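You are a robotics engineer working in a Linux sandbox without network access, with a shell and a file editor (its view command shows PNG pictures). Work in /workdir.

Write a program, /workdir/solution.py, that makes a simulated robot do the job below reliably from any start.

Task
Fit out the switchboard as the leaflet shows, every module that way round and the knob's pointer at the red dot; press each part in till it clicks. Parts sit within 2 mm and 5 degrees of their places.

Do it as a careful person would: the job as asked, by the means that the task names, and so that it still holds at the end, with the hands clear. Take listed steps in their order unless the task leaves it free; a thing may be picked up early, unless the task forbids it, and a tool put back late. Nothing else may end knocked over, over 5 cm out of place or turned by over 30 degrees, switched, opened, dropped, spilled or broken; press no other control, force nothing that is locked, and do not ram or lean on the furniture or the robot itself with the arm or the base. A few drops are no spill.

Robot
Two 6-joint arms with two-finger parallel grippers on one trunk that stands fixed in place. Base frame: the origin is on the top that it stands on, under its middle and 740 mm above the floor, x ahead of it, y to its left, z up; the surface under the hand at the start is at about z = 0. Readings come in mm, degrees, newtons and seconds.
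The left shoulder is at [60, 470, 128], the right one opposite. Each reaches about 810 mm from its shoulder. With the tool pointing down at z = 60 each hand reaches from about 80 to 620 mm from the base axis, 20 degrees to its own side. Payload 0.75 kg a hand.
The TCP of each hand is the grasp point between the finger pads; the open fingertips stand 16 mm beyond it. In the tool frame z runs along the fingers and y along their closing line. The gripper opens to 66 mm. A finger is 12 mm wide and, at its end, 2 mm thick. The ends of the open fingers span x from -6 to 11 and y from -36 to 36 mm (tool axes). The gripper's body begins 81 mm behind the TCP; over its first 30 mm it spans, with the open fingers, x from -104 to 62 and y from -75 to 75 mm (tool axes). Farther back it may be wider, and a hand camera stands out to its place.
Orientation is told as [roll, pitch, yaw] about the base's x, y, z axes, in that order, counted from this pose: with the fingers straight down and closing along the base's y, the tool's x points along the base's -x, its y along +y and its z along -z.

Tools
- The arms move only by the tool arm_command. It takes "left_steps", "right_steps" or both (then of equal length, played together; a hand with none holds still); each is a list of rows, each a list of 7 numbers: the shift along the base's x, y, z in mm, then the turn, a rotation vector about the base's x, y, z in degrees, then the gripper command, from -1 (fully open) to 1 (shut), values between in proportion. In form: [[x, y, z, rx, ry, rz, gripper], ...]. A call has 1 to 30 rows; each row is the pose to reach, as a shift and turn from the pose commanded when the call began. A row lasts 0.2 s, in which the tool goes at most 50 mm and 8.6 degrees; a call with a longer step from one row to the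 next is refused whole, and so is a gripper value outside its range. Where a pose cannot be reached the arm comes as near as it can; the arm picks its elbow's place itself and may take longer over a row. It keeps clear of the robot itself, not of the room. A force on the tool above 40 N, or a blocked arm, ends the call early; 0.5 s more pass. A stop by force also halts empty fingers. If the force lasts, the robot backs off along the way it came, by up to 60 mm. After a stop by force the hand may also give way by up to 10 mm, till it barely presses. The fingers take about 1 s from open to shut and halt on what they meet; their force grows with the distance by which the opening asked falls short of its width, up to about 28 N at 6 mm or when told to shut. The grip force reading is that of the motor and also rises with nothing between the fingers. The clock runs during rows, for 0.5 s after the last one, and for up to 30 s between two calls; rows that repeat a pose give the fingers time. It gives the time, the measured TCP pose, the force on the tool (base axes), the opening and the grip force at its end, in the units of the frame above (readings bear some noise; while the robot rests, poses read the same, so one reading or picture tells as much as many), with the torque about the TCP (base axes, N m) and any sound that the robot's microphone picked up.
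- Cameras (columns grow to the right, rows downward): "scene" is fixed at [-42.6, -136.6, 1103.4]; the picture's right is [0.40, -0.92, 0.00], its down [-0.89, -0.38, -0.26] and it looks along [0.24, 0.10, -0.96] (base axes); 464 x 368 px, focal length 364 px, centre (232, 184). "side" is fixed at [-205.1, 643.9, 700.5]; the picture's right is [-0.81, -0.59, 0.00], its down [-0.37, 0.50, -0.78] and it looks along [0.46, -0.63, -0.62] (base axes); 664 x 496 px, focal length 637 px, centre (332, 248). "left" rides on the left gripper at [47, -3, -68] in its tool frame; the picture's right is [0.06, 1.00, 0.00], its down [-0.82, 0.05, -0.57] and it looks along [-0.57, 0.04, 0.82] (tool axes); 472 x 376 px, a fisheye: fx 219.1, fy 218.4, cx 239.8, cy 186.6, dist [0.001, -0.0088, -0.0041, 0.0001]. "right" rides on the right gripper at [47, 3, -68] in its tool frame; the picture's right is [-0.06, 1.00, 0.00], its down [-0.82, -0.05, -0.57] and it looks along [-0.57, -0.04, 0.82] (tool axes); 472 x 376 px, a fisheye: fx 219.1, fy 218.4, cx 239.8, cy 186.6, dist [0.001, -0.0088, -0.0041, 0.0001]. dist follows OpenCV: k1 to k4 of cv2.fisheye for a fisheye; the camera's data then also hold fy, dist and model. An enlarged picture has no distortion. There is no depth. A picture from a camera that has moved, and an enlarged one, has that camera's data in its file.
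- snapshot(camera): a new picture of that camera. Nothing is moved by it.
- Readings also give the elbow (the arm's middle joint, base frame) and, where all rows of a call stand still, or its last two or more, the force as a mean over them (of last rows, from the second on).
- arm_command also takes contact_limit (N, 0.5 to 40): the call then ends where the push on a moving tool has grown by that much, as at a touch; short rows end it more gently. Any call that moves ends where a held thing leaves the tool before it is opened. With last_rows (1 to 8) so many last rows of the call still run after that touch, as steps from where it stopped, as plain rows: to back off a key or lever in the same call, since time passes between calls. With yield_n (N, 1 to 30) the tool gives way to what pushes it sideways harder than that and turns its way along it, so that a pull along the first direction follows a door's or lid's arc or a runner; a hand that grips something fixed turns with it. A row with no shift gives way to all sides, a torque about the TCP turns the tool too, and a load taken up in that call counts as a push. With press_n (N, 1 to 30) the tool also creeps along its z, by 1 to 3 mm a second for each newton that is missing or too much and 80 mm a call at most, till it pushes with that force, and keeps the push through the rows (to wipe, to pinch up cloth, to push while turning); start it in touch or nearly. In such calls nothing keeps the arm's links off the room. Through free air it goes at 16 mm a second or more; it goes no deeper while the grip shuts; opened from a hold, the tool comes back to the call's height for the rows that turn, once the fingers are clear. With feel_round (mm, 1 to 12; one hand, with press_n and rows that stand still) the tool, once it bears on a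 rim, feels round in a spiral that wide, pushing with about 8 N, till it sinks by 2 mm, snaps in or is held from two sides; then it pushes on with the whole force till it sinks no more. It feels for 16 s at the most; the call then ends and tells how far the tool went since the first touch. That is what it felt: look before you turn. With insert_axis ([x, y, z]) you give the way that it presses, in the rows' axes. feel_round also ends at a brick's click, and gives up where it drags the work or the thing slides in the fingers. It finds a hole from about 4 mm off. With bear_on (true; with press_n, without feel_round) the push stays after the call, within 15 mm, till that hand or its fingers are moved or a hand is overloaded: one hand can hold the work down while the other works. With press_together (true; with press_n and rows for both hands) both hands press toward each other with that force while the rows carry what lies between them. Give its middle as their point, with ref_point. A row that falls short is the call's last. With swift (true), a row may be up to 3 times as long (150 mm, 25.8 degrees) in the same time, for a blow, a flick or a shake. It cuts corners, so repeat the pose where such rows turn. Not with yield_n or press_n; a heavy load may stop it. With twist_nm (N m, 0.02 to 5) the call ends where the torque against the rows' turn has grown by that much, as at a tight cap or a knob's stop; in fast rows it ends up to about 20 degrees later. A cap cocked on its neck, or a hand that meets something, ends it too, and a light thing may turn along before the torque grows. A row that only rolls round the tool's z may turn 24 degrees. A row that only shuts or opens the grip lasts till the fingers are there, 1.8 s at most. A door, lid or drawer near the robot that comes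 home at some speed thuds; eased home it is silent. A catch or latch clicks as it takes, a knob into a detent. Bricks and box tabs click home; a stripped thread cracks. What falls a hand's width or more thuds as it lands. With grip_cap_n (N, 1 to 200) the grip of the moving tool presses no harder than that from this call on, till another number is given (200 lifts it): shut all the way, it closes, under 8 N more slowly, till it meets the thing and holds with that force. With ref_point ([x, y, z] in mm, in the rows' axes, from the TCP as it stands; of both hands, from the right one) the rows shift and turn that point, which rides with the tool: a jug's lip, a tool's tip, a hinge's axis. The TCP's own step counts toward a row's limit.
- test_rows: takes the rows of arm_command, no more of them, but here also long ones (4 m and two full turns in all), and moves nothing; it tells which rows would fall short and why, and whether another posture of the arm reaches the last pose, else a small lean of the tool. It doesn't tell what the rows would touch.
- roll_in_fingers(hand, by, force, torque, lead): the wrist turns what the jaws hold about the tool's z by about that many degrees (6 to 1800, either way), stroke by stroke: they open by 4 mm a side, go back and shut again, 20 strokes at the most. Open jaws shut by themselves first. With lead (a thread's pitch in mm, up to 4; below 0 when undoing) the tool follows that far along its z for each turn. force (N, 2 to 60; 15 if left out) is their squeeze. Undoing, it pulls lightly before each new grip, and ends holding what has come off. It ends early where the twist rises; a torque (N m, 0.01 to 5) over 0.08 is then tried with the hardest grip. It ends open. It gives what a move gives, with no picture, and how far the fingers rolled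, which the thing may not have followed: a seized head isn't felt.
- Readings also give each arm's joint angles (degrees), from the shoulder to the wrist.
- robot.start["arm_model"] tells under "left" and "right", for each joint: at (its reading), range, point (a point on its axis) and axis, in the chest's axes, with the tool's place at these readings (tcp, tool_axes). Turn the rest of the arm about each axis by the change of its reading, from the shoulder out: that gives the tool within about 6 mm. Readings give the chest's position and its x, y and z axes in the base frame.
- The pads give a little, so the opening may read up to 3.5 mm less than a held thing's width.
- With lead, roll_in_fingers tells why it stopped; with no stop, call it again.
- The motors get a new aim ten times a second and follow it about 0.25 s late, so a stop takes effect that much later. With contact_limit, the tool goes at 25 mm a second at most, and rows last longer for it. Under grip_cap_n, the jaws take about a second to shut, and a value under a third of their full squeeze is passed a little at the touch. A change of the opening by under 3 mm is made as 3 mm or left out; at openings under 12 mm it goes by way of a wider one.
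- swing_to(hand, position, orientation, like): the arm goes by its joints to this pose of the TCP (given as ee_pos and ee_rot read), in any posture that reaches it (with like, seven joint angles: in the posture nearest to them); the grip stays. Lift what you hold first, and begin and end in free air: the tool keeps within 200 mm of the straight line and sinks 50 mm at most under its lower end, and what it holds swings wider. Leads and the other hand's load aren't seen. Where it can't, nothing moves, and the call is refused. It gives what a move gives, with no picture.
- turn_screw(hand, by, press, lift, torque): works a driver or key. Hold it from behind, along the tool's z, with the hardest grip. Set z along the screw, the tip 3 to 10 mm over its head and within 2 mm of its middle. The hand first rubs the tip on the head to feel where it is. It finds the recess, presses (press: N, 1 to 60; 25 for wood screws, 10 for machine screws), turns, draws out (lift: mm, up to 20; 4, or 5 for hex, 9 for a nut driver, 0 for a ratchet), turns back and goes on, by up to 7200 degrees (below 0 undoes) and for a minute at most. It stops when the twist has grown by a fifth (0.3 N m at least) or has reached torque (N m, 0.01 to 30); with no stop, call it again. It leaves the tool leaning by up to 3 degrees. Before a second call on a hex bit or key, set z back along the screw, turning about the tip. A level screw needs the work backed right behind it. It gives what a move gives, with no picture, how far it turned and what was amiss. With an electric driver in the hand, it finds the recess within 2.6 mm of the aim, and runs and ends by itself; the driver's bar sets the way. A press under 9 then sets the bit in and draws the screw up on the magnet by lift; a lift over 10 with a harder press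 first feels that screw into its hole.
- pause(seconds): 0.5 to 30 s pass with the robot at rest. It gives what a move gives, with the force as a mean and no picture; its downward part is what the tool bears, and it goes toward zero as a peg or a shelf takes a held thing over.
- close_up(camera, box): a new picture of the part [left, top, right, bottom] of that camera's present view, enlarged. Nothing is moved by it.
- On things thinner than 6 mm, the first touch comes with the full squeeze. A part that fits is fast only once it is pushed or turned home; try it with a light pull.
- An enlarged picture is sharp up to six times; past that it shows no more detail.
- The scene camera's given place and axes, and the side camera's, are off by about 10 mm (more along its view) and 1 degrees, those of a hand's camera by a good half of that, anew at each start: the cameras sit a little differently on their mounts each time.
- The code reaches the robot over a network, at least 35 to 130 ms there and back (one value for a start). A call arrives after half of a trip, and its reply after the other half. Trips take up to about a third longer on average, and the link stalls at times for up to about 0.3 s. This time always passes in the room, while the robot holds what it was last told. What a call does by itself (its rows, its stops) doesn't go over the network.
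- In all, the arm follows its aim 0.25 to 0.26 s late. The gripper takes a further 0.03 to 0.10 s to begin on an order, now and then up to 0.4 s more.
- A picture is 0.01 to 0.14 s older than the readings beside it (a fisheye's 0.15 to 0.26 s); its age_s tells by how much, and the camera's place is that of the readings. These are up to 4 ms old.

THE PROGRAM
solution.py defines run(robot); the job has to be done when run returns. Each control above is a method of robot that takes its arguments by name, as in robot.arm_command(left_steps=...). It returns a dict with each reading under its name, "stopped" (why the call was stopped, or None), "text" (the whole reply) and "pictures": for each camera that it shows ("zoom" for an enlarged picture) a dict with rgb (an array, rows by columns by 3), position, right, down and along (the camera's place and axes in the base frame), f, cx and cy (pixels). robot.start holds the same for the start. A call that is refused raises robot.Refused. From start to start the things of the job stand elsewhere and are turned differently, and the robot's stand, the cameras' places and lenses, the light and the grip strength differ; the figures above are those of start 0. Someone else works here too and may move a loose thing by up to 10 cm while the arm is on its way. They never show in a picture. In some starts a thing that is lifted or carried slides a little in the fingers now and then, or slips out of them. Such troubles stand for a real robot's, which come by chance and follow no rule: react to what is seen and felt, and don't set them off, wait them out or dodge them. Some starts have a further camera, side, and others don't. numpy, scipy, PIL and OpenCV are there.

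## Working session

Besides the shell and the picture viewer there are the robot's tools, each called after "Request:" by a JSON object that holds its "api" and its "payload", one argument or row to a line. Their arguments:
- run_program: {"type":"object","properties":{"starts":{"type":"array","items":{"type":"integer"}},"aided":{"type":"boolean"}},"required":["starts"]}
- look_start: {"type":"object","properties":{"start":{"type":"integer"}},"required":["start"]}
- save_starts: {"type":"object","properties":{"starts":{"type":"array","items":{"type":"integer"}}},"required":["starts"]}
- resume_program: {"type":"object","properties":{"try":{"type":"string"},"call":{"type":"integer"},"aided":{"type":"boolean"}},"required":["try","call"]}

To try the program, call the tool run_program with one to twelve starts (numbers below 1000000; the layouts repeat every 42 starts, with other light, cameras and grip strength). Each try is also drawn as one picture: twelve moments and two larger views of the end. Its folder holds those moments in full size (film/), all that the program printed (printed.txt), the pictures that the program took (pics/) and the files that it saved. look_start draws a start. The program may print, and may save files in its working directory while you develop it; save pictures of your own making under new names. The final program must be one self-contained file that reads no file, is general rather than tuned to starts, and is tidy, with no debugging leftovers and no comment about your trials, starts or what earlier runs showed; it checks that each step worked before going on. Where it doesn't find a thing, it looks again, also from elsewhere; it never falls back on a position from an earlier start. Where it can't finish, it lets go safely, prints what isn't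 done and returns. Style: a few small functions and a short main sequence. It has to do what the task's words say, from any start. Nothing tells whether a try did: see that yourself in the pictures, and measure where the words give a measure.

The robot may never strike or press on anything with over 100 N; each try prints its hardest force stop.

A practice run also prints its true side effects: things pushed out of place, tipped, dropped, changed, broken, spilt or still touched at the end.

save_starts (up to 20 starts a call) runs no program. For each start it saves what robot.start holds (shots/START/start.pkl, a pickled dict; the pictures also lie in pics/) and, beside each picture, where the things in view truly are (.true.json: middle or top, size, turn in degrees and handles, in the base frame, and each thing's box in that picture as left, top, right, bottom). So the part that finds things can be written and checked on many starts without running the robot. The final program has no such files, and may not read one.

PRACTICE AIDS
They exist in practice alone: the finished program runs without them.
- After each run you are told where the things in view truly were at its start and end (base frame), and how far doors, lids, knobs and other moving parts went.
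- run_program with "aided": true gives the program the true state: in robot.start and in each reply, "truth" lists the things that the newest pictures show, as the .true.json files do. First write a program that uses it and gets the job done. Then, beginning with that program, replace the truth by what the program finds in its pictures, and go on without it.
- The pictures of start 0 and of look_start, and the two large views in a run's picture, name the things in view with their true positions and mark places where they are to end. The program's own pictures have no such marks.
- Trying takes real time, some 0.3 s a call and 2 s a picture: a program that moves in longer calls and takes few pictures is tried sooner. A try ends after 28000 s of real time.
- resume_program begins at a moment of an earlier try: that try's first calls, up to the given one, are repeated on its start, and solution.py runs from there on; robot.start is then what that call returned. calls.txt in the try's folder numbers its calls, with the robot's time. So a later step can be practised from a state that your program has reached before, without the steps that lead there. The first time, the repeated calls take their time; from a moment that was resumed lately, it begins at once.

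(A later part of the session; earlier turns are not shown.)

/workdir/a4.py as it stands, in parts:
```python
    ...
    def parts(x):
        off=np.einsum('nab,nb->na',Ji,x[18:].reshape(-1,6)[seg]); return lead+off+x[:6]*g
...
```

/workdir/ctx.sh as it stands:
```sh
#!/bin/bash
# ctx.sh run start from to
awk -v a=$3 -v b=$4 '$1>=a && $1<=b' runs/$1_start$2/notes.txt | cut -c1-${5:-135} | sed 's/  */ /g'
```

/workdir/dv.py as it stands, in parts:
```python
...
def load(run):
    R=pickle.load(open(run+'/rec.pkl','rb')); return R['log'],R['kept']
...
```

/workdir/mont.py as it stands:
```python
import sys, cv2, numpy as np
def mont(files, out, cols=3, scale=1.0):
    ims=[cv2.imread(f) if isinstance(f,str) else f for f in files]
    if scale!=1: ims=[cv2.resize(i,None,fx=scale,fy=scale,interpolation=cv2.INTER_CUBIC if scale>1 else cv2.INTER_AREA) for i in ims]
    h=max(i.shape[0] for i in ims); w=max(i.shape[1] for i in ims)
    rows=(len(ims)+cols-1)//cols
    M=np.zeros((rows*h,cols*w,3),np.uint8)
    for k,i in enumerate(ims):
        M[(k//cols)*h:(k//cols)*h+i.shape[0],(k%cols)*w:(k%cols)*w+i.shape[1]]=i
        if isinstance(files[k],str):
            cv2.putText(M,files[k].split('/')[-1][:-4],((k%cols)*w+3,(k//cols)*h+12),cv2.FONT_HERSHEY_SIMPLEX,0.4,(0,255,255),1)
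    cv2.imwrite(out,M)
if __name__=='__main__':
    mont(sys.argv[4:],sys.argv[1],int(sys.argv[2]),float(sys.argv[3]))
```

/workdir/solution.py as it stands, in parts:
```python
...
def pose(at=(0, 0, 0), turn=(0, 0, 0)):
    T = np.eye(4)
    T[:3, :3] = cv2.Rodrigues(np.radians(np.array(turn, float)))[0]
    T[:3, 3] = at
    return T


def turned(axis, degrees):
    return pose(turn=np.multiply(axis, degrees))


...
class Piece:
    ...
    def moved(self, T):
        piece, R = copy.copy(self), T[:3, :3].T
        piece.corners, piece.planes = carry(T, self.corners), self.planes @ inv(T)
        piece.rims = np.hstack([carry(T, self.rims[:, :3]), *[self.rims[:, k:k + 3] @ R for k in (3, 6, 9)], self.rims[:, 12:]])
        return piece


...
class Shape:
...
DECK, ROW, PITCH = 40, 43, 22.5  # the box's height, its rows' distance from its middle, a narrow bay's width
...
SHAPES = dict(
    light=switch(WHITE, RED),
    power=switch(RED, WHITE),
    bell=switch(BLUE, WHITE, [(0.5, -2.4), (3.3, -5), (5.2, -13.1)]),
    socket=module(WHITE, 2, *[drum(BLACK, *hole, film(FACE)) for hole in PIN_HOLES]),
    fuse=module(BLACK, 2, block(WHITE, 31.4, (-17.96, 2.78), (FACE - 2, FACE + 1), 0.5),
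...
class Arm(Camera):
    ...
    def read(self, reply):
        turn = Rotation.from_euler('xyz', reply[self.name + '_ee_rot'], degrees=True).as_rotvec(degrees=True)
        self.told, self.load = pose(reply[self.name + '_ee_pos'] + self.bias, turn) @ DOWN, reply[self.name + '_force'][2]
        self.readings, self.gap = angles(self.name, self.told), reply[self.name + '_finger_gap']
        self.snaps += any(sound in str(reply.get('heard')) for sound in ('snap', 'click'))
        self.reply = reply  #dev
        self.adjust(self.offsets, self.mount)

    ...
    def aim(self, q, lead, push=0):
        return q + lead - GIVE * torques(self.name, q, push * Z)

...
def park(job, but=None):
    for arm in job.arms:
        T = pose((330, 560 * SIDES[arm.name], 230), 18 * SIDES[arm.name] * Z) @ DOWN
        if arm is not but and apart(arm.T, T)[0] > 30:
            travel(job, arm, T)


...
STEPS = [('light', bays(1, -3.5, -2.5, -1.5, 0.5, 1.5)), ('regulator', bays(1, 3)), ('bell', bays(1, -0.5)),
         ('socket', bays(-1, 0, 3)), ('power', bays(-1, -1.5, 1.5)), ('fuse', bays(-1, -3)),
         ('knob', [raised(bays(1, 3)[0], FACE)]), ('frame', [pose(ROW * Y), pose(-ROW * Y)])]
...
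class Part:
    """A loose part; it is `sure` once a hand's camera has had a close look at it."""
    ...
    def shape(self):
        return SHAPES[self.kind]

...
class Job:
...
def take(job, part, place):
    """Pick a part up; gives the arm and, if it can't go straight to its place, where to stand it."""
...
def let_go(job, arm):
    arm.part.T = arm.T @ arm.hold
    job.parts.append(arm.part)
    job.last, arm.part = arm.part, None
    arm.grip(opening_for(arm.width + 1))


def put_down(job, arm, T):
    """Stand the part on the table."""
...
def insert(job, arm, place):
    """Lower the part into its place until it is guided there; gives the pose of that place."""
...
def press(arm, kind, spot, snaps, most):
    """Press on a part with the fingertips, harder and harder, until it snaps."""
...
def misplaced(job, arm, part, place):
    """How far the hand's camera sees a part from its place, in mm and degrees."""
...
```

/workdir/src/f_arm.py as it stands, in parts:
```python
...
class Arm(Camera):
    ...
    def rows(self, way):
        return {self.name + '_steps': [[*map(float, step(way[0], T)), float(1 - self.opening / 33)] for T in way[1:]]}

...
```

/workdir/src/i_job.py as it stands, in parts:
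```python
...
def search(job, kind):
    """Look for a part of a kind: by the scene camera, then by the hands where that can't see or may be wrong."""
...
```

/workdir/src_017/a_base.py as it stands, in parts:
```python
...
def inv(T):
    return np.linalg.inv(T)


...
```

```bash
cd /workdir; cat > a30.py <<'EOF'
from dv import *
import os
for f in sorted(glob.glob('runs/01[3-8]*/notes.txt')):
    N=[l.split() for l in open(f) if 'FITTED' in l]
    fr=[n for n in N if n[2]=='frame']
    if not fr: continue
    run=f.split('/')[1]; L,K=load('runs/'+run); th0=L[0][2].get('truth') or []
    prev=int(N[N.index(fr[0])-1][0]); out=[]
    for n in fr:
        c=int(n[0]); k=[k for k in K if k['what']=='seated' and k['call']<=c][-1]; b=[k for k in K if k['what']=='box' and k['call']<=c][-1]
        i=[k for k in K if k['what']=='inspect' and k['call']<=c][-1]
        heard=[(j,L[j][0],L[j][2].get('heard')) for j in range(prev+1,c+1) if L[j][2].get('heard')]
        out.append(f"row {'top' if (inv(b['T'])@k['T'])[1,3]>0 else 'BOT'} from y={i['T'][1,3]:.0f} by {k['side']} {heard}"); prev=c
    print(run,' | '.join(out))
L,K=load('runs/018_start49'); print([t for t in L[0][2]['truth'] if 'frame' in t['name']])
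EOF
python3 a30.py
```

```text
014_start8 row BOT from y=254 by left [(430, 'arm_command', 'snap')] | row top from y=-301 by right [(460, 'arm_command', 'snap')]
017_start47 row top from y=318 by left [(731, 'arm_command', 'snap')] | row BOT from y=-232 by right [(777, 'arm_command', 'snap')]
018_start44 row BOT from y=351 by left []
018_start45 row top from y=138 by right [(1120, 'arm_command', 'snap')] | row BOT from y=-323 by right [(1162, 'arm_command', 'snap')]
018_start46 row top from y=136 by left [(963, 'arm_command', 'snap')]
018_start48 row top from y=260 by left [(972, 'arm_command', 'snap')] | row BOT from y=-347 by right [(1007, 'arm_command', 'snap')]
018_start49 row BOT from y=324 by left [] | row top from y=-235 by right [(1192, 'arm_command', 'snap')]
018_start51 row BOT from y=293 by left [] | row top from y=-290 by right [(1036, 'arm_command', 'snap')]
018_start52 row top from y=318 by left [(1112, 'arm_command', 'snap')]
[{'name': 'cover frame', 'centre': [446.0, 331.0, 12.0], 'size': [206.0, 59.0, 8.0], 'yaw': -92.0, 'tilt': 0, 'foot_top_z': [8.0, 16.0]}, {'name': 'cover frame', 'centre': [445.0, -230.0, 12.0], 'size': [206.0, 59.0, 8.0], 'yaw': -97.0, 'tilt': 0, 'foot_top_z': [8.0, 16.0]}]
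```

```bash
cd /workdir; grep -E "FITTED" runs/014_start8/notes.txt | tr '\n' ';'; ./ctx.sh 014 8 405 436 | tail -12; echo; ./ctx.sh 018 49 1035 1068 | tail -14; cat > a31.py <<'EOF'
from dv import *
for run,a,b in (('014_start8',415,436),('018_start49',1050,1072),('018_start51',915,945),('018_start45',1100,1125),('018_start48',955,975)):
    L,K=load('runs/'+run); print(run); last=None
    for j in range(a,b):
        tr=L[j][2].get('truth') or []
        fr=[(t['centre'],t['yaw'],t['tilt']) for t in tr if 'frame' in t['name'] and t['centre'][2]>30]; bx=[(t['centre'],t['yaw']) for t in tr if 'box' in t['name']]
        if fr and (fr,bx)!=last: print('  ',j,L[j][0],fr,bx); last=(fr,bx)
EOF
python3 a31.py
```

```text
 102 FITTED regulator 1 149.10; 400 FITTED knob 1 392.90; 433 FITTED frame 1 442.50; 463 FITTED frame 1 488.60; 425 press 4 [-1.14 2.56 1.04] [-0.7, 5.1, 2.0] 0
 426 press 8 [-0.82 1.27 1.01] [0.1, -1.7, 5.4] 0
 427 press 12 [-0.59 1.17 0.98] [1.3, -7.0, 10.7] 0
 428 press 16 [-0.6 1.28 0.86] [-3.3, 7.4, 16.9] 0
 429 press 20 [-0.59 1.27 0.57] [-0.5, 3.8, 20.9] 0
 430 press 24 [-0.81 1.57 0.04] [-3.5, 5.1, 27.2] 1
 433 box 0.89 [ 0.17 -0.02 0.5 0.13 0.02 -0. ]
 433 seated 0.79 [-0.17 0.04 0.21 0.27 -0.16 -0.57]
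 433 FITTED frame 1 442.50
 433 route frame right cost 1.40 0.10 lean 0.00 direct
 436 inspect frame 0.89 [-0.64 2.6 2.45 0.73 -1.93 0. ]
 436 route frame right cost 0.30 0.10 lean 0.00 direct

1054 gap 58.00 58.80
1059 hold 0.96 [-1.93 -0.29 0.08 0.21 -0.37 0.03]
1059 box 0.96 [ 0.42 -0.08 0.21 0.13 -0.03 -0.03]
1059 off [ 3.14 -1.41 48.9 -0.34 -0.68 0.28] 3.80
1061 hold 0.93 [-0.22 0.18 0.2 0.07 0.19 -0.03]
1061 box 0.94 [ 0.08 0.27 0.41 0.15 0.11 -0.04]
1061 off [-1.07 1.38 25.29 0.27 -0.04 -0.13] 1.98
1063 hold 0.94 [ 0.43 -0.29 -0.1 -0.01 -0.08 -0. ]
1063 box 0.91 [-0.14 -0.01 0.36 0.13 0.07 0.05]
1063 off [-0.18 -1.44 18.55 -0.27 0.17 0.29] 1.99
1065 hold 0.96 [-0.06 0.17 -0.07 0.14 0.1 0.05]
1065 box 0.91 [ 0.15 -0.1 0.43 0.08 -0.01 -0.06]
1065 off [ 0.29 0.54 16.15 -0.36 0.09 -0.05] 0.70
1066 in [ 0.11 -0.25 2.29 0.17 0.04 0.26] [1.5, 0.7, 4.3] 11
014_start8
   415 snapshot [([175.0, 3.0, 63.0], 90.0, 1)] [([229.0, 2.0, 20.0], -90.0)]
   416 arm_command [([175.0, 3.0, 61.0], 90.0, 1)] [([229.0, 2.0, 20.0], -90.0)]
   418 arm_command [([176.0, 2.0, 47.0], 90.0, 0)] [([229.0, 2.0, 20.0], -90.0)]
   419 arm_command [([175.0, 2.0, 45.0], 90.0, 0)] [([229.0, 2.0, 20.0], -90.0)]
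   420 arm_command [([175.0, 3.0, 45.0], 90.0, 0)] [([229.0, 2.0, 20.0], -90.0)]
   426 arm_command [([175.0, 2.0, 45.0], 90.0, 0)] [([229.0, 2.0, 20.0], -90.0)]
   427 arm_command [([176.0, 2.0, 45.0], 90.0, 0)] [([229.0, 2.0, 20.0], -90.0)]
   429 arm_command [([175.0, 2.0, 45.0], 90.0, 0)] [([229.0, 2.0, 20.0], -90.0)]
   430 arm_command [([175.0, 2.0, 44.0], 90.0, 0)] [([229.0, 2.0, 20.0], -90.0)]
018_start49
   1055 arm_command [([447.0, 332.0, 53.0], -92.0, 0)] [([331.0, 50.0, 20.0], -90.0)]
   1057 arm_command [([310.0, 75.0, 98.0], 112.0, 1)] [([331.0, 50.0, 20.0], -90.0)]
   1058 arm_command [([276.0, 46.0, 93.0], 90.0, 0)] [([331.0, 50.0, 20.0], -90.0)]
   1060 arm_command [([279.0, 51.0, 69.0], 90.0, 0)] [([331.0, 50.0, 20.0], -90.0)]
   1062 arm_command [([276.0, 49.0, 63.0], 90.0, 0)] [([331.0, 50.0, 20.0], -90.0)]
   1064 arm_command [([278.0, 49.0, 60.0], 90.0, 0)] [([331.0, 50.0, 20.0], -90.0)]
   1066 arm_command [([277.0, 49.0, 46.0], 90.0, 1)] [([331.0, 50.0, 20.0], -90.0)]
   1067 arm_command [([277.0, 49.0, 44.0], 90.0, 0)] [([331.0, 50.0, 20.0], -90.0)]
018_start51
   915 test_rows [([389.0, 294.0, 55.0], -86.0, 0)] [([329.0, -11.0, 20.0], -101.0)]
   918 test_rows [([389.0, 294.0, 56.0], -86.0, 0)] [([329.0, -11.0, 20.0], -101.0)]
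   924 test_rows [([390.0, 294.0, 56.0], -86.0, 0)] [([329.0, -11.0, 20.0], -101.0)]
   927 arm_command [([187.0, 215.0, 115.0], 124.0, 35)] [([329.0, -11.0, 20.0], -101.0)]
   928 arm_command [([277.0, -1.0, 92.0], 79.0, 0)] [([329.0, -11.0, 20.0], -101.0)]
   930 arm_command [([276.0, 0.0, 69.0], 79.0, 0)] [([329.0, -11.0, 20.0], -101.0)]
   932 arm_command [([276.0, 0.0, 62.0], 79.0, 1)] [([329.0, -11.0, 20.0], -101.0)]
   934 arm_command [([276.0, 0.0, 61.0], 79.0, 0)] [([329.0, -11.0, 20.0], -101.0)]
   936 arm_command [([276.0, -1.0, 50.0], 79.0, 1)] [([329.0, -11.0, 20.0], -101.0)]
   937 arm_command [([276.0, -1.0, 44.0], 79.0, 1)] [([329.0, -11.0, 20.0], -101.0)]
   938 arm_command [([276.0, 0.0, 44.0], 79.0, 0)] [([329.0, -11.0, 20.0], -101.0)]
   944 arm_command [([276.0, -1.0, 44.0], 79.0, 0)] [([329.0, -11.0, 20.0], -101.0)]
018_start45
   1100 arm_command [([152.0, 137.0, 46.0], -90.0, 0)] [([374.0, -63.0, 20.0], -5.0)]
   1102 arm_command [([376.0, -33.0, 85.0], 176.0, 0)] [([374.0, -63.0, 20.0], -5.0)]
   1104 arm_command [([376.0, -30.0, 74.0], 175.0, 1)] [([374.0, -63.0, 20.0], -5.0)]
   1106 arm_command [([375.0, -30.0, 66.0], 175.0, 1)] [([374.0, -63.0, 20.0], -5.0)]
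   1108 arm_command [([376.0, -31.0, 61.0], 176.0, 0)] [([374.0, -63.0, 20.0], -5.0)]
   1110 arm_command [([376.0, -31.0, 46.0], 176.0, 0)] [([374.0, -63.0, 20.0], -5.0)]
   1111 arm_command [([376.0, -31.0, 45.0], 176.0, 0)] [([374.0, -63.0, 20.0], -5.0)]
   1117 arm_command [([376.0, -30.0, 45.0], 176.0, 0)] [([374.0, -63.0, 20.0], -5.0)]
   1118 arm_command [([377.0, -30.0, 45.0], 176.0, 0)] [([374.0, -63.0, 20.0], -5.0)]
   1120 arm_command [([376.0, -31.0, 44.0], 176.0, 0)] [([374.0, -63.0, 20.0], -5.0)]
018_start48
   955 arm_command [([334.0, -10.0, 91.0], -95.0, 1)] [([368.0, -9.0, 20.0], 86.0)]
   957 arm_command [([336.0, -5.0, 70.0], -94.0, 1)] [([368.0, -9.0, 20.0], 86.0)]
   959 arm_command [([336.0, -5.0, 62.0], -94.0, 0)] [([368.0, -9.0, 20.0], 86.0)]
   961 arm_command [([336.0, -6.0, 61.0], -94.0, 0)] [([368.0, -9.0, 20.0], 86.0)]
   963 arm_command [([336.0, -6.0, 48.0], -94.0, 1)] [([368.0, -9.0, 20.0], 86.0)]
   964 arm_command [([336.0, -6.0, 45.0], -94.0, 0)] [([368.0, -9.0, 20.0], 86.0)]
   971 arm_command [([336.0, -7.0, 45.0], -94.0, 0)] [([368.0, -9.0, 20.0], 86.0)]
   972 arm_command [([336.0, -6.0, 44.0], -94.0, 0)] [([368.0, -9.0, 20.0], 86.0)]
```

```bash
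cd /workdir; for d in runs/018_*; do cp solution.py $d/; done; grep -E "FITTED" runs/018_start49/notes.txt | tail -3; head -3 runs/018_start49/calls.txt; sed -n '1044,1049p' runs/018_start49/calls.txt | cut -c1-100; time python3 replay.py 018_start49 1048
```

```text
1044 FITTED knob 1 1167.80
1134 FITTED frame 0 1292.60
1195 FITTED frame 1 1351.80
1 0.1 s test_rows
2 4.2 s arm_command
3 4.3 s test_rows
1044 1168.3 s close_up
1045 1168.5 s test_rows
1046 1173.9 s arm_command
1047 1174.1 s test_rows
1048 1177.7 s arm_command
1049 1177.8 s snapshot
018_start49 []
real	1m49.943s
user	2m9.432s
sys	0m1.279s
```

```bash
cd /workdir; cat > resume.py <<'EOF'

# ---- dev only: restore a replayed state
def restore(robot, run, call):
    import pickle
    S=[s for s in pickle.load(open(f'/workdir/runs/{run}/states.pkl','rb')) if s['call']==call][-1]
    first=pickle.load(open(f'/workdir/runs/{run}/rec.pkl','rb'))['log'][0][2]
    now=robot.arm_command(left_steps=[[0,0,0,0,0,0,-1]],right_steps=[[0,0,0,0,0,0,-1]])
    robot.start=first; job=Job(robot)
    job.box,job.leaflet,job.bare,job.todo=S['box'],S['leaflet'],S['bare'],S['todo']; job.scene.mend=S['mend']
    job.parts=[Part(k,T) for k,T in S['parts']]
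    if 'FITTED' in S['why']: job.todo.pop(0); job.parts.pop()
    for k,p in [(k,p) for k,ps in STEPS for p in ps]:
        if not any(np.allclose(p,q) for _,q in job.todo): job.board=Shape(*job.board.pieces,*[x.moved(p) for x in SHAPES[k].pieces])
    for a,s in zip(job.arms,S['arms']):
        a.offsets,a.mount=s['offsets'],s['mount']; a.read(now); a.aimed=a.aim(a.readings,0)
    return job
EOF
cat > exp7.py <<'EOF'

def run(robot):
    job=restore(robot,'018_start49',1044)
    fr=[p for p in job.parts if p.kind=='frame']; job.parts=[max(fr,key=lambda p:p.T[1,3]),min(fr,key=lambda p:p.T[1,3])]; part=job.parts[0]
    def tell(what,arm):
        tr=arm.reply.get('truth') or []
        print(what,arm.snaps,[(t['centre'],t['yaw']) for t in tr if 'frame' in t['name'] and t['centre'][2]>30 or 'box' in t['name']])
    BOT,TOP=pose(-ROW*Y),pose(ROW*Y)
    for name,place,away in (('bot',BOT,0),('bot again',BOT,0),('bot after away',BOT,1),('bot flipped',BOT@turned(Z,180),0),('top',TOP,0)):
        arm,stop=take(job,part,place); tell('lifted',arm)
        if stop is not None: put_down(job,arm,stop); arm,stop=take(job,part,place)
        if away: park(job)
        snaps=arm.snaps; goal=insert(job,arm,place); let_go(job,arm); tell(name+' in',arm)
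        press(arm,'frame',goal,snaps,30); tell(name+' pressed',arm); misplaced(job,arm,part,place)
        if arm.snaps>snaps: break
EOF
cat src/*.py resume.py exp7.py rec.py > solution.py; python3 -c "import solution"
```

```text
(no output)
```

Request:
{"api": "resume_program", "payload": {
  "try": "018_start49",
  "call": 1044,
  "aided": true
}}

```text
start 49: the program ran to its end; ended at 1416 s after 216 calls; force stops 0; side effects: none; picture: runs/019_start49/film.png
truly, at the start (base frame, mm): switch box middle [331.0, 50.0, 20.0], turned -90.0 degrees; light switch module middle [170.0, -73.0, 10.0], turned -41.0 degrees; light switch module middle [350.0, 254.0, 15.0], turned -61.0 degrees; light switch module middle [29.0, 206.0, 10.0], turned 24.0 degrees; bell push module middle [277.0, -202.0, 10.0], turned 12.0 degrees; light switch module middle [139.0, 98.0, 10.0], turned 14.0 degrees; light switch module middle [244.0, -268.0, 10.0], turned 94.0 degrees; fan regulator module middle [266.0, 316.0, 20.0], turned 176.0 degrees; fuse module middle [89.0, -90.0, 15.0], turned 47.0 degrees; power switch module middle [291.0, 372.0, 10.0], turned -88.0 degrees; socket module middle [339.0, -128.0, 15.0], turned 71.0 degrees; power switch module middle [169.0, -302.0, 10.0], turned -65.0 degrees; socket module middle [228.0, 231.0, 15.0], turned -73.0 degrees; regulator knob middle [346.0, -375.0, 9.0], turned 84.0 degrees; cover frame middle [446.0, 331.0, 12.0], turned -92.0 degrees; cover frame middle [445.0, -230.0, 12.0], turned -97.0 degrees
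truly, at the end (base frame, mm): switch box middle [331.0, 50.0, 20.0], turned -90.0 degrees; light switch module middle [363.0, 39.0, 35.0], turned -90.0 degrees; light switch module middle [363.0, 129.0, 35.0], turned -90.0 degrees; light switch module middle [363.0, 106.0, 35.0], turned -90.0 degrees; bell push module middle [362.0, 61.0, 35.0], turned -90.0 degrees; light switch module middle [363.0, 84.0, 35.0], turned -90.0 degrees; light switch module middle [363.0, 16.0, 35.0], turned -90.0 degrees; fan regulator module middle [363.0, -17.0, 40.0], turned -90.0 degrees; fuse module middle [277.0, 118.0, 35.0], turned -90.0 degrees; power switch module middle [277.0, 84.0, 35.0], turned -90.0 degrees; socket module middle [277.0, -17.0, 35.0], turned -90.0 degrees; power switch module middle [277.0, 16.0, 35.0], turned -90.0 degrees; socket module middle [277.0, 50.0, 35.0], turned -90.0 degrees; regulator knob middle [363.0, -17.0, 58.0], turned -89.0 degrees; cover frame middle [363.0, 50.0, 44.0], turned 90.0 degrees; cover frame middle [445.0, -230.0, 12.0], turned -97.0 degrees
lifted 0 [([331.0, 50.0, 20.0], -90.0), ([446.0, 332.0, 53.0], -92.0)]
bot in 0 [([331.0, 50.0, 20.0], -90.0), ([277.0, 49.0, 44.0], 90.0)]
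bot pressed 0 [([331.0, 50.0, 20.0], -90.0), ([277.0, 50.0, 44.0], 90.0)]
lifted 0 [([331.0, 50.0, 20.0], -90.0), ([277.0, 50.0, 84.0], 90.0)]
bot again in 0 [([331.0, 50.0, 20.0], -90.0), ([277.0, 50.0, 44.0], 90.0)]
bot again pressed 0 [([331.0, 50.0, 20.0], -90.0), ([277.0, 49.0, 44.0], 90.0)]
lifted 0 [([331.0, 50.0, 20.0], -90.0), ([276.0, 50.0, 87.0], 90.0)]
bot after away in 0 [([331.0, 50.0, 20.0], -90.0), ([277.0, 49.0, 44.0], 90.0)]
bot after away pressed 0 [([331.0, 50.0, 20.0], -90.0), ([277.0, 50.0, 44.0], 90.0)]
lifted 0 [([331.0, 50.0, 20.0], -90.0), ([278.0, 50.0, 85.0], 90.0)]
bot flipped in 0 [([331.0, 50.0, 20.0], -90.0), ([277.0, 51.0, 44.0], -90.0)]
bot flipped pressed 0 [([331.0, 50.0, 20.0], -90.0), ([277.0, 51.0, 44.0], -90.0)]
lifted 0 [([331.0, 50.0, 20.0], -90.0), ([276.0, 51.0, 85.0], -90.0)]
top in 0 [([331.0, 50.0, 20.0], -90.0), ([363.0, 50.0, 45.0], 90.0)]
top pressed 1 [([331.0, 50.0, 20.0], -90.0), ([363.0, 50.0, 44.0], 90.0)]
real 331 cpu 12 fitted 0 misses 0
```

```bash
cd /workdir; cat > exp7.py <<'EOF'

def run(robot):
    job=restore(robot,'018_start49',1044)
    fr=[p for p in job.parts if p.kind=='frame']; job.parts=[max(fr,key=lambda p:p.T[1,3]),min(fr,key=lambda p:p.T[1,3])]; one,two=job.parts
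    def tell(what,arm):
        tr=arm.reply.get('truth') or []
        print(what,arm.name,arm.snaps,[(t['centre'],t['yaw']) for t in tr if 'frame' in t['name'] and t['centre'][2]>30 or 'box' in t['name']])
    BOT,TOP=pose(-ROW*Y),pose(ROW*Y); done=[]
    for name,part,place in (('two bot',two,BOT),('one top',one,TOP),('two bot again',two,BOT)):
        if part in done: continue
        arm,stop=take(job,part,place); tell('lifted',arm)
        while stop is not None: put_down(job,arm,stop); arm,stop=take(job,part,place)
        snaps=arm.snaps; goal=insert(job,arm,place); let_go(job,arm); tell(name+' in',arm)
        press(arm,'frame',goal,snaps,30); tell(name+' pressed',arm); misplaced(job,arm,part,place)
        if arm.snaps>snaps: done.append(part)
        job.parts.remove(part); 
        if part not in done: job.parts.append(part)
        else: job.board = Shape(*job.board.pieces, *[p.moved(place) for p in part.shape.pieces])
EOF
cat src/*.py resume.py exp7.py rec.py > solution.py; python3 -c "import solution"
```

```text
(no output)
```

Request:
{"api": "resume_program", "payload": {
  "try": "018_start49",
  "call": 1044,
  "aided": true
}}

```text
start 49: the program ran to its end; ended at 1282 s after 123 calls; force stops 0; side effects: none; picture: runs/020_start49/film.png
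truly, at the start (base frame, mm): switch box middle [331.0, 50.0, 20.0], turned -90.0 degrees; light switch module middle [170.0, -73.0, 10.0], turned -41.0 degrees; light switch module middle [350.0, 254.0, 15.0], turned -61.0 degrees; light switch module middle [29.0, 206.0, 10.0], turned 24.0 degrees; bell push module middle [277.0, -202.0, 10.0], turned 12.0 degrees; light switch module middle [139.0, 98.0, 10.0], turned 14.0 degrees; light switch module middle [244.0, -268.0, 10.0], turned 94.0 degrees; fan regulator module middle [266.0, 316.0, 20.0], turned 176.0 degrees; fuse module middle [89.0, -90.0, 15.0], turned 47.0 degrees; power switch module middle [291.0, 372.0, 10.0], turned -88.0 degrees; socket module middle [339.0, -128.0, 15.0], turned 71.0 degrees; power switch module middle [169.0, -302.0, 10.0], turned -65.0 degrees; socket module middle [228.0, 231.0, 15.0], turned -73.0 degrees; regulator knob middle [346.0, -375.0, 9.0], turned 84.0 degrees; cover frame middle [446.0, 331.0, 12.0], turned -92.0 degrees; cover frame middle [445.0, -230.0, 12.0], turned -97.0 degrees
truly, at the end (base frame, mm): switch box middle [331.0, 50.0, 20.0], turned -90.0 degrees; light switch module middle [364.0, 39.0, 35.0], turned -90.0 degrees; light switch module middle [363.0, 129.0, 35.0], turned -89.0 degrees; light switch module middle [363.0, 106.0, 35.0], turned -90.0 degrees; bell push module middle [363.0, 61.0, 35.0], turned -90.0 degrees; light switch module middle [363.0, 84.0, 35.0], turned -90.0 degrees; light switch module middle [363.0, 16.0, 35.0], turned -90.0 degrees; fan regulator module middle [363.0, -18.0, 40.0], turned -90.0 degrees; fuse module middle [277.0, 117.0, 35.0], turned -90.0 degrees; power switch module middle [277.0,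 84.0, 35.0], turned -90.0 degrees; socket module middle [277.0, -18.0, 35.0], turned -90.0 degrees; power switch module middle [277.0, 16.0, 35.0], turned -90.0 degrees; socket module middle [277.0, 50.0, 35.0], turned -90.0 degrees; regulator knob middle [363.0, -18.0, 58.0], turned -89.0 degrees; cover frame middle [363.0, 50.0, 44.0], turned 90.0 degrees; cover frame middle [277.0, 50.0, 44.0], turned 90.0 degrees
lifted right 0 [([331.0, 50.0, 20.0], -90.0), ([444.0, -232.0, 53.0], -98.0)]
two bot in right 0 [([331.0, 50.0, 20.0], -90.0), ([278.0, 50.0, 45.0], 90.0)]
two bot pressed right 1 [([331.0, 50.0, 20.0], -90.0), ([277.0, 50.0, 44.0], 90.0)]
lifted left 0 [([331.0, 50.0, 20.0], -90.0), ([445.0, 332.0, 54.0], -92.0), ([277.0, 50.0, 44.0], 90.0)]
one top in left 0 [([331.0, 50.0, 20.0], -90.0), ([363.0, 50.0, 45.0], 90.0), ([277.0, 50.0, 44.0], 90.0)]
one top pressed left 1 [([331.0, 50.0, 20.0], -90.0), ([363.0, 50.0, 44.0], 90.0), ([277.0, 50.0, 44.0], 90.0)]
real 137 cpu 6 fitted 0 misses 0
```

```bash
cd /workdir; sed -i "s/(('two bot',two,BOT),('one top',one,TOP),('two bot again',two,BOT))/(('two top',two,TOP),('one bot',one,BOT))/" exp7.py; cat src/*.py resume.py exp7.py rec.py > solution.py; python3 -c "import solution"; python3 - <<'EOF'
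import json,glob
for s in range(42):
    th={}
    for cam in ('scene','side'):
        try: T=json.load(open(f'/workdir/shots/{s}/pics/000_{cam}.true.json'))['things']
        except Exception: continue
        f=[int(t['centre'][1]) for t in T if 'frame' in t['name']]
        if len(f)==2: th=f
    print(th,end=' ')
EOF
```

```text
[260, -331] [141, -448] [347, -240] [265, -324] [255, -325] [317, -231] [256, -348] [331, -230] [259, -298] [294, -290] [313, -303] [278, -295] [251, -361] [126, -327] [320, -260] [333, -250] [272, -317] [332, -226] [221, -340] [328, -262] [359, -248] [279, -301] [227, -327] [346, -249] [278, -271] [358, -219] [367, -231] [294, -269] [318, -237] [240, -340] [227, -317] [260, -360] [365, -220] [254, -320] [236, -358] [236, -321] [290, -340] [131, -440] [256, -356] [253, -334] [369, -235] [218, -319] 
```

Request:
{"api": "resume_program", "payload": {
  "try": "018_start49",
  "call": 1044,
  "aided": true
}}

```text
start 49: the program ran to its end; ended at 1286 s after 126 calls; force stops 0; side effects: none; picture: runs/021_start49/film.png
truly, at the start (base frame, mm): switch box middle [331.0, 50.0, 20.0], turned -90.0 degrees; light switch module middle [170.0, -73.0, 10.0], turned -41.0 degrees; light switch module middle [350.0, 254.0, 15.0], turned -61.0 degrees; light switch module middle [29.0, 206.0, 10.0], turned 24.0 degrees; bell push module middle [277.0, -202.0, 10.0], turned 12.0 degrees; light switch module middle [139.0, 98.0, 10.0], turned 14.0 degrees; light switch module middle [244.0, -268.0, 10.0], turned 94.0 degrees; fan regulator module middle [266.0, 316.0, 20.0], turned 176.0 degrees; fuse module middle [89.0, -90.0, 15.0], turned 47.0 degrees; power switch module middle [291.0, 372.0, 10.0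], turned -88.0 degrees; socket module middle [339.0, -128.0, 15.0], turned 71.0 degrees; power switch module middle [169.0, -302.0, 10.0], turned -65.0 degrees; socket module middle [228.0, 231.0, 15.0], turned -73.0 degrees; regulator knob middle [346.0, -375.0, 9.0], turned 84.0 degrees; cover frame middle [446.0, 331.0, 12.0], turned -92.0 degrees; cover frame middle [445.0, -230.0, 12.0], turned -97.0 degrees
truly, at the end (base frame, mm): switch box middle [331.0, 50.0, 20.0], turned -90.0 degrees; light switch module middle [364.0, 39.0, 35.0], turned -90.0 degrees; light switch module middle [363.0, 129.0, 35.0], turned -89.0 degrees; light switch module middle [363.0, 106.0, 35.0], turned -90.0 degrees; bell push module middle [363.0, 61.0, 35.0], turned -90.0 degrees; light switch module middle [363.0, 84.0, 35.0], turned -90.0 degrees; light switch module middle [363.0, 16.0, 35.0], turned -90.0 degrees; fan regulator module middle [363.0, -18.0, 40.0], turned -90.0 degrees; fuse module middle [277.0, 117.0, 35.0], turned -90.0 degrees; power switch module middle [277.0, 83.0, 35.0], turned -90.0 degrees; socket module middle [277.0, -18.0, 35.0], turned -90.0 degrees; power switch module middle [277.0, 16.0, 35.0], turned -90.0 degrees; socket module middle [277.0, 50.0, 35.0], turned -90.0 degrees; regulator knob middle [363.0, -18.0, 58.0], turned -89.0 degrees; cover frame middle [277.0, 50.0, 44.0], turned 90.0 degrees; cover frame middle [363.0, 50.0, 44.0], turned 90.0 degrees
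lifted right 0 [([331.0, 50.0, 20.0], -90.0), ([444.0, -232.0, 53.0], -98.0)]
two top in right 0 [([331.0, 50.0, 20.0], -90.0), ([363.0, 50.0, 45.0], 90.0)]
two top pressed right 1 [([331.0, 50.0, 20.0], -90.0), ([363.0, 50.0, 44.0], 90.0)]
lifted left 0 [([331.0, 50.0, 20.0], -90.0), ([447.0, 332.0, 53.0], -92.0), ([363.0, 50.0, 44.0], 90.0)]
one bot in left 0 [([331.0, 50.0, 20.0], -90.0), ([277.0, 50.0, 45.0], 90.0), ([363.0, 50.0, 44.0], 90.0)]
one bot pressed left 1 [([331.0, 50.0, 20.0], -90.0), ([277.0, 50.0, 44.0], 90.0), ([363.0, 50.0, 44.0], 90.0)]
real 132 cpu 6 fitted 0 misses 0
```

```bash
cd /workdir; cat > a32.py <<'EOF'
from dv import *
import re
for a in sys.argv[1:]:
    run,c=a.split(':'); L,K=load('runs/'+run); lo,hi=map(int,c.split('-')); print('==',a)
    for j in range(lo,hi+1):
        n,k,r=L[j]
        if n in('snapshot','close_up'): continue
        side='left' if 'left_steps' in k else 'right'; rows=np.array(k[side+'_steps'])
        t=r['text']; m=re.search(r'(would fall short|out of reach|stopped|every row).*',t)
        print(j,n[:4],side[0],len(rows),rows[-1,:3].round(1),*( (np.round(r[side+'_ee_pos']),np.round(r[side+'_force'])) if n=='arm_command' else ()),re.sub(r'(\d+, ){3,}','..',m[0])[:150] if m else '')
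EOF
python3 a32.py 018_start42:676-679 018_start44:408-411 018_start52:948-955 018_start60:275-288 018_start43:252-255; grep -c "refused way" runs/018*/notes.txt | tr '\n' ' ';  grep -c "refused grasp" runs/018*/notes.txt | sed 's/.*://' | tr '\n' ' '
```

```text
== 018_start42:676-679
676 test r 16 [-158.2  180.2 -154.9] would fall short: row 16 (row 16: the arm would meet the robot's body; short by 14.0 mm and 0.0 degrees; no clear posture reaches the last pose from h
677 test r 26 [-158.2  180.2 -154.9] would fall short: row 26 (row 26: the arm would meet the robot's body; short by 11.0 mm and 0.0 degrees; no clear posture reaches the last pose from h
678 test r 30 [-158.2  180.2 -154.9] every row is in reach
679 arm_ r 30 [-160.3  179.9 -143. ] [ 173. -383.   97.] [ 1. -1.  5.] out of reach, approached as far as the arm can: row 30 (row 30: the arm would meet the robot's body; short by 4.0 mm and 1.0 degrees)
== 018_start44:408-411
410 test l 17 [ 20.   31.4 -58.4] every row is in reach
411 arm_ l 20 [ 17.7  31.4 -61.1] [206. 402.  68.] [ 1. -1.  5.] out of reach, approached as far as the arm can: row 19 (row 19: the arm would meet the robot's body; short by 6.0 mm and 0.0 degrees)
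== 018_start52:948-955
948 arm_ r 15 [-178.4 -279.7  -47.5] [ 170. -369.   72.] [-1. -1.  4.] 
952 test r 2 [  2.6   2.8 -44.5] every row is in reach
953 arm_ r 4 [  0.8   0.3 -26.6] [ 171. -368.   46.] [-1.  1.  6.] 
954 arm_ r 4 [ 0.  -0.4 -6. ] [ 171. -368.   40.] [-0. -0.  5.] 
955 arm_ r 4 [ -0.1  -0.3 -14.8] [ 171. -368.   37.] [1. 1. 4.] out of reach, approached as far as the arm can: row 1 (row 1: the arm would meet the robot's body; short by 6.0 mm and 0.0 degrees)
== 018_start60:275-288
275 arm_ l 4 [ -0.6   1.9 -24.8] [441.  29.  51.] [ 1. -3.  4.] 
276 arm_ l 4 [-1.   0.8 -8.1] [439.  32.  42.] [-2.  4.  2.] 
277 arm_ l 4 [ -0.2  -2.5 -18.1] [439.  28.  25.] [ 0. -2.  4.] 
278 arm_ l 4 [ 3.9  0.9 20.7] [440.  31.  19.] [ 10. -15.  -2.] 
279 arm_ l 1 [ 0.  0. 40.] [442.  32.  51.] [-0.  0. -5.] 
280 test l 22 [-115.   529.9  167.2] every row is in reach
281 arm_ l 25 [-116.9  529.5  168.7] [330. 558. 251.] [8. 3. 5.] 
286 test l 29 [ 113.5 -529.9 -169.7] would fall short: row 27, 28, 29 (row 27: joint 6 at its end (1 is at the shoulder); short by 6.0 mm and 68.0 degrees; another posture of the arm reac
287 test l 30 [ 113.5 -529.9 -169.7] would fall short: row 29, 30 (row 29: joint 6 at its end (1 is at the shoulder); short by 5.0 mm and 69.0 degrees; another posture of the arm reaches 
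288 test l 30 [ 113.5 -529.9 -169.7] would fall short: row 28, 29, 30 (row 28: joint 6 at its end (1 is at the shoulder); short by 10.0 mm and 69.0 degrees; another posture of the arm rea
== 018_start43:252-255
252 test r 2 [  2.    1.2 -36.2] every row is in reach
253 arm_ r 4 [  1.4  -2.3 -24.6] [474. -33.  48.] [4. 4. 4.] 
254 arm_ r 4 [-1.5  2.  -6.5] [472. -34.  36.] [-8. -8.  0.] 
255 arm_ r 4 [  1.2   2.9 -13. ] [475. -30.  28.] [3. 2. 5.] 
runs/018_start42/notes.txt:81 runs/018_start43/notes.txt:200 runs/018_start44/notes.txt:150 runs/018_start45/notes.txt:200 runs/018_start46/notes.txt:50 runs/018_start48/notes.txt:100 runs/018_start49/notes.txt:275 runs/018_start50/notes.txt:150 runs/018_start51/notes.txt:150 runs/018_start52/notes.txt:150 runs/018_start53/notes.txt:275 runs/018_start60/notes.txt:225 0 0 0 0 0 0 0 0 0 2 0 0 
```

```bash
cd /workdir; ls; wc -l src/*.py; cat make.sh; cat rec.py
```

```text
a1.py
a10.py
a11.py
a12.py
a13.py
a14.py
a15.py
a16.py
a17.py
a18.py
a19.py
a2.py
a20.py
a21.py
a22.py
a23.py
a24.py
a25.py
a26.py
a27.py
a28.py
a29.py
a3.py
a30.py
a31.py
a32.py
a4.py
a5.py
a6.py
a7.py
a8.py
a9.py
c_models_G.py
cal.pkl
calib.pkl
ctx.sh
devlib.py
dv.py
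exp1.py
exp2.py
exp3.py
exp4.py
exp5.py
exp6.py
exp7.py
knob.pkl
knob2.pkl
make.sh
miss.py
mkset.py
mont.py
o1.txt
o2.txt
pics
plot.py
reach.pkl
rec.py
rect.py
replay.py
resume.py
runs
seqs.pkl
shots
solution.py
src
src_017
start0
t1.py
t10.py
t11.py
t12.py
t13.py
t14.py
t15.py
t16.py
t17.py
t18.py
t19.py
t2.py
t3.py
t4.py
t5.py
t6.py
t6b.py
t7.py
t8.py
t9.py
v
x1.py
x2.py
   84 src/a_base.py
   90 src/b_shape.py
   48 src/c_models.py
  191 src/d_view.py
   56 src/e_kin.py
  129 src/f_arm.py
  117 src/g_find.py
  200 src/h_plan.py
  234 src/i_job.py
  315 src/j_handle.py
 1464 total
#!/bin/bash
# make.sh dev | final
cd /workdir
if [ "$1" = final ]; then cat src/*.py | grep -v '#dev' > solution.py; else cat src/*.py rec.py > solution.py; fi
python3 -c "import solution" && wc -l solution.py


# ---- dev only: record every call
import pickle, time, traceback
np.set_printoptions(precision=2, suppress=True, linewidth=200)
class Rec:
    def __init__(s, robot):
        s.r=robot; s.start=robot.start; s.Refused=robot.Refused; s.log=[('start',{},robot.start)]
    def __getattr__(s, name):
        f=getattr(s.r,name)
        def call(**kw):
            r=f(**kw); r2=dict(r); r2['pictures']={k:{**p,'rgb':cv2.imencode('.png',p['rgb'])[1]} for k,p in r['pictures'].items()}; s.log.append((name,kw,r2)); return r
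        return call
NOTES=[]; KEPT=[]; REC=[None]
def note(*a):
    line=f'{len(REC[0].log)-1 if REC[0] else 0:4d} '+' '.join(f'{x:.2f}' if isinstance(x,(float,np.floating)) else str(x) for x in a); NOTES.append(line)
    if not REC[0]: print(line)
def keep(**k): KEPT.append(dict(call=len(REC[0].log)-1 if REC[0] else 0,**k))
_run=run
def run(robot):
    REC[0]=r=Rec(robot); t=time.time(); c=time.process_time()
    try: _run(r)
    except Exception: NOTES.append(traceback.format_exc()); print(NOTES[-1][-600:])
    finally:
        open('notes.txt','w').write('\n'.join(NOTES)+'\n'); pickle.dump(dict(log=r.log,kept=KEPT),open('rec.pkl','wb'))
        print('real',round(time.time()-t),'cpu',round(time.process_time()-c),'fitted',sum('FITTED' in n for n in NOTES),'misses',sum('MISS' in n for n in NOTES))
```

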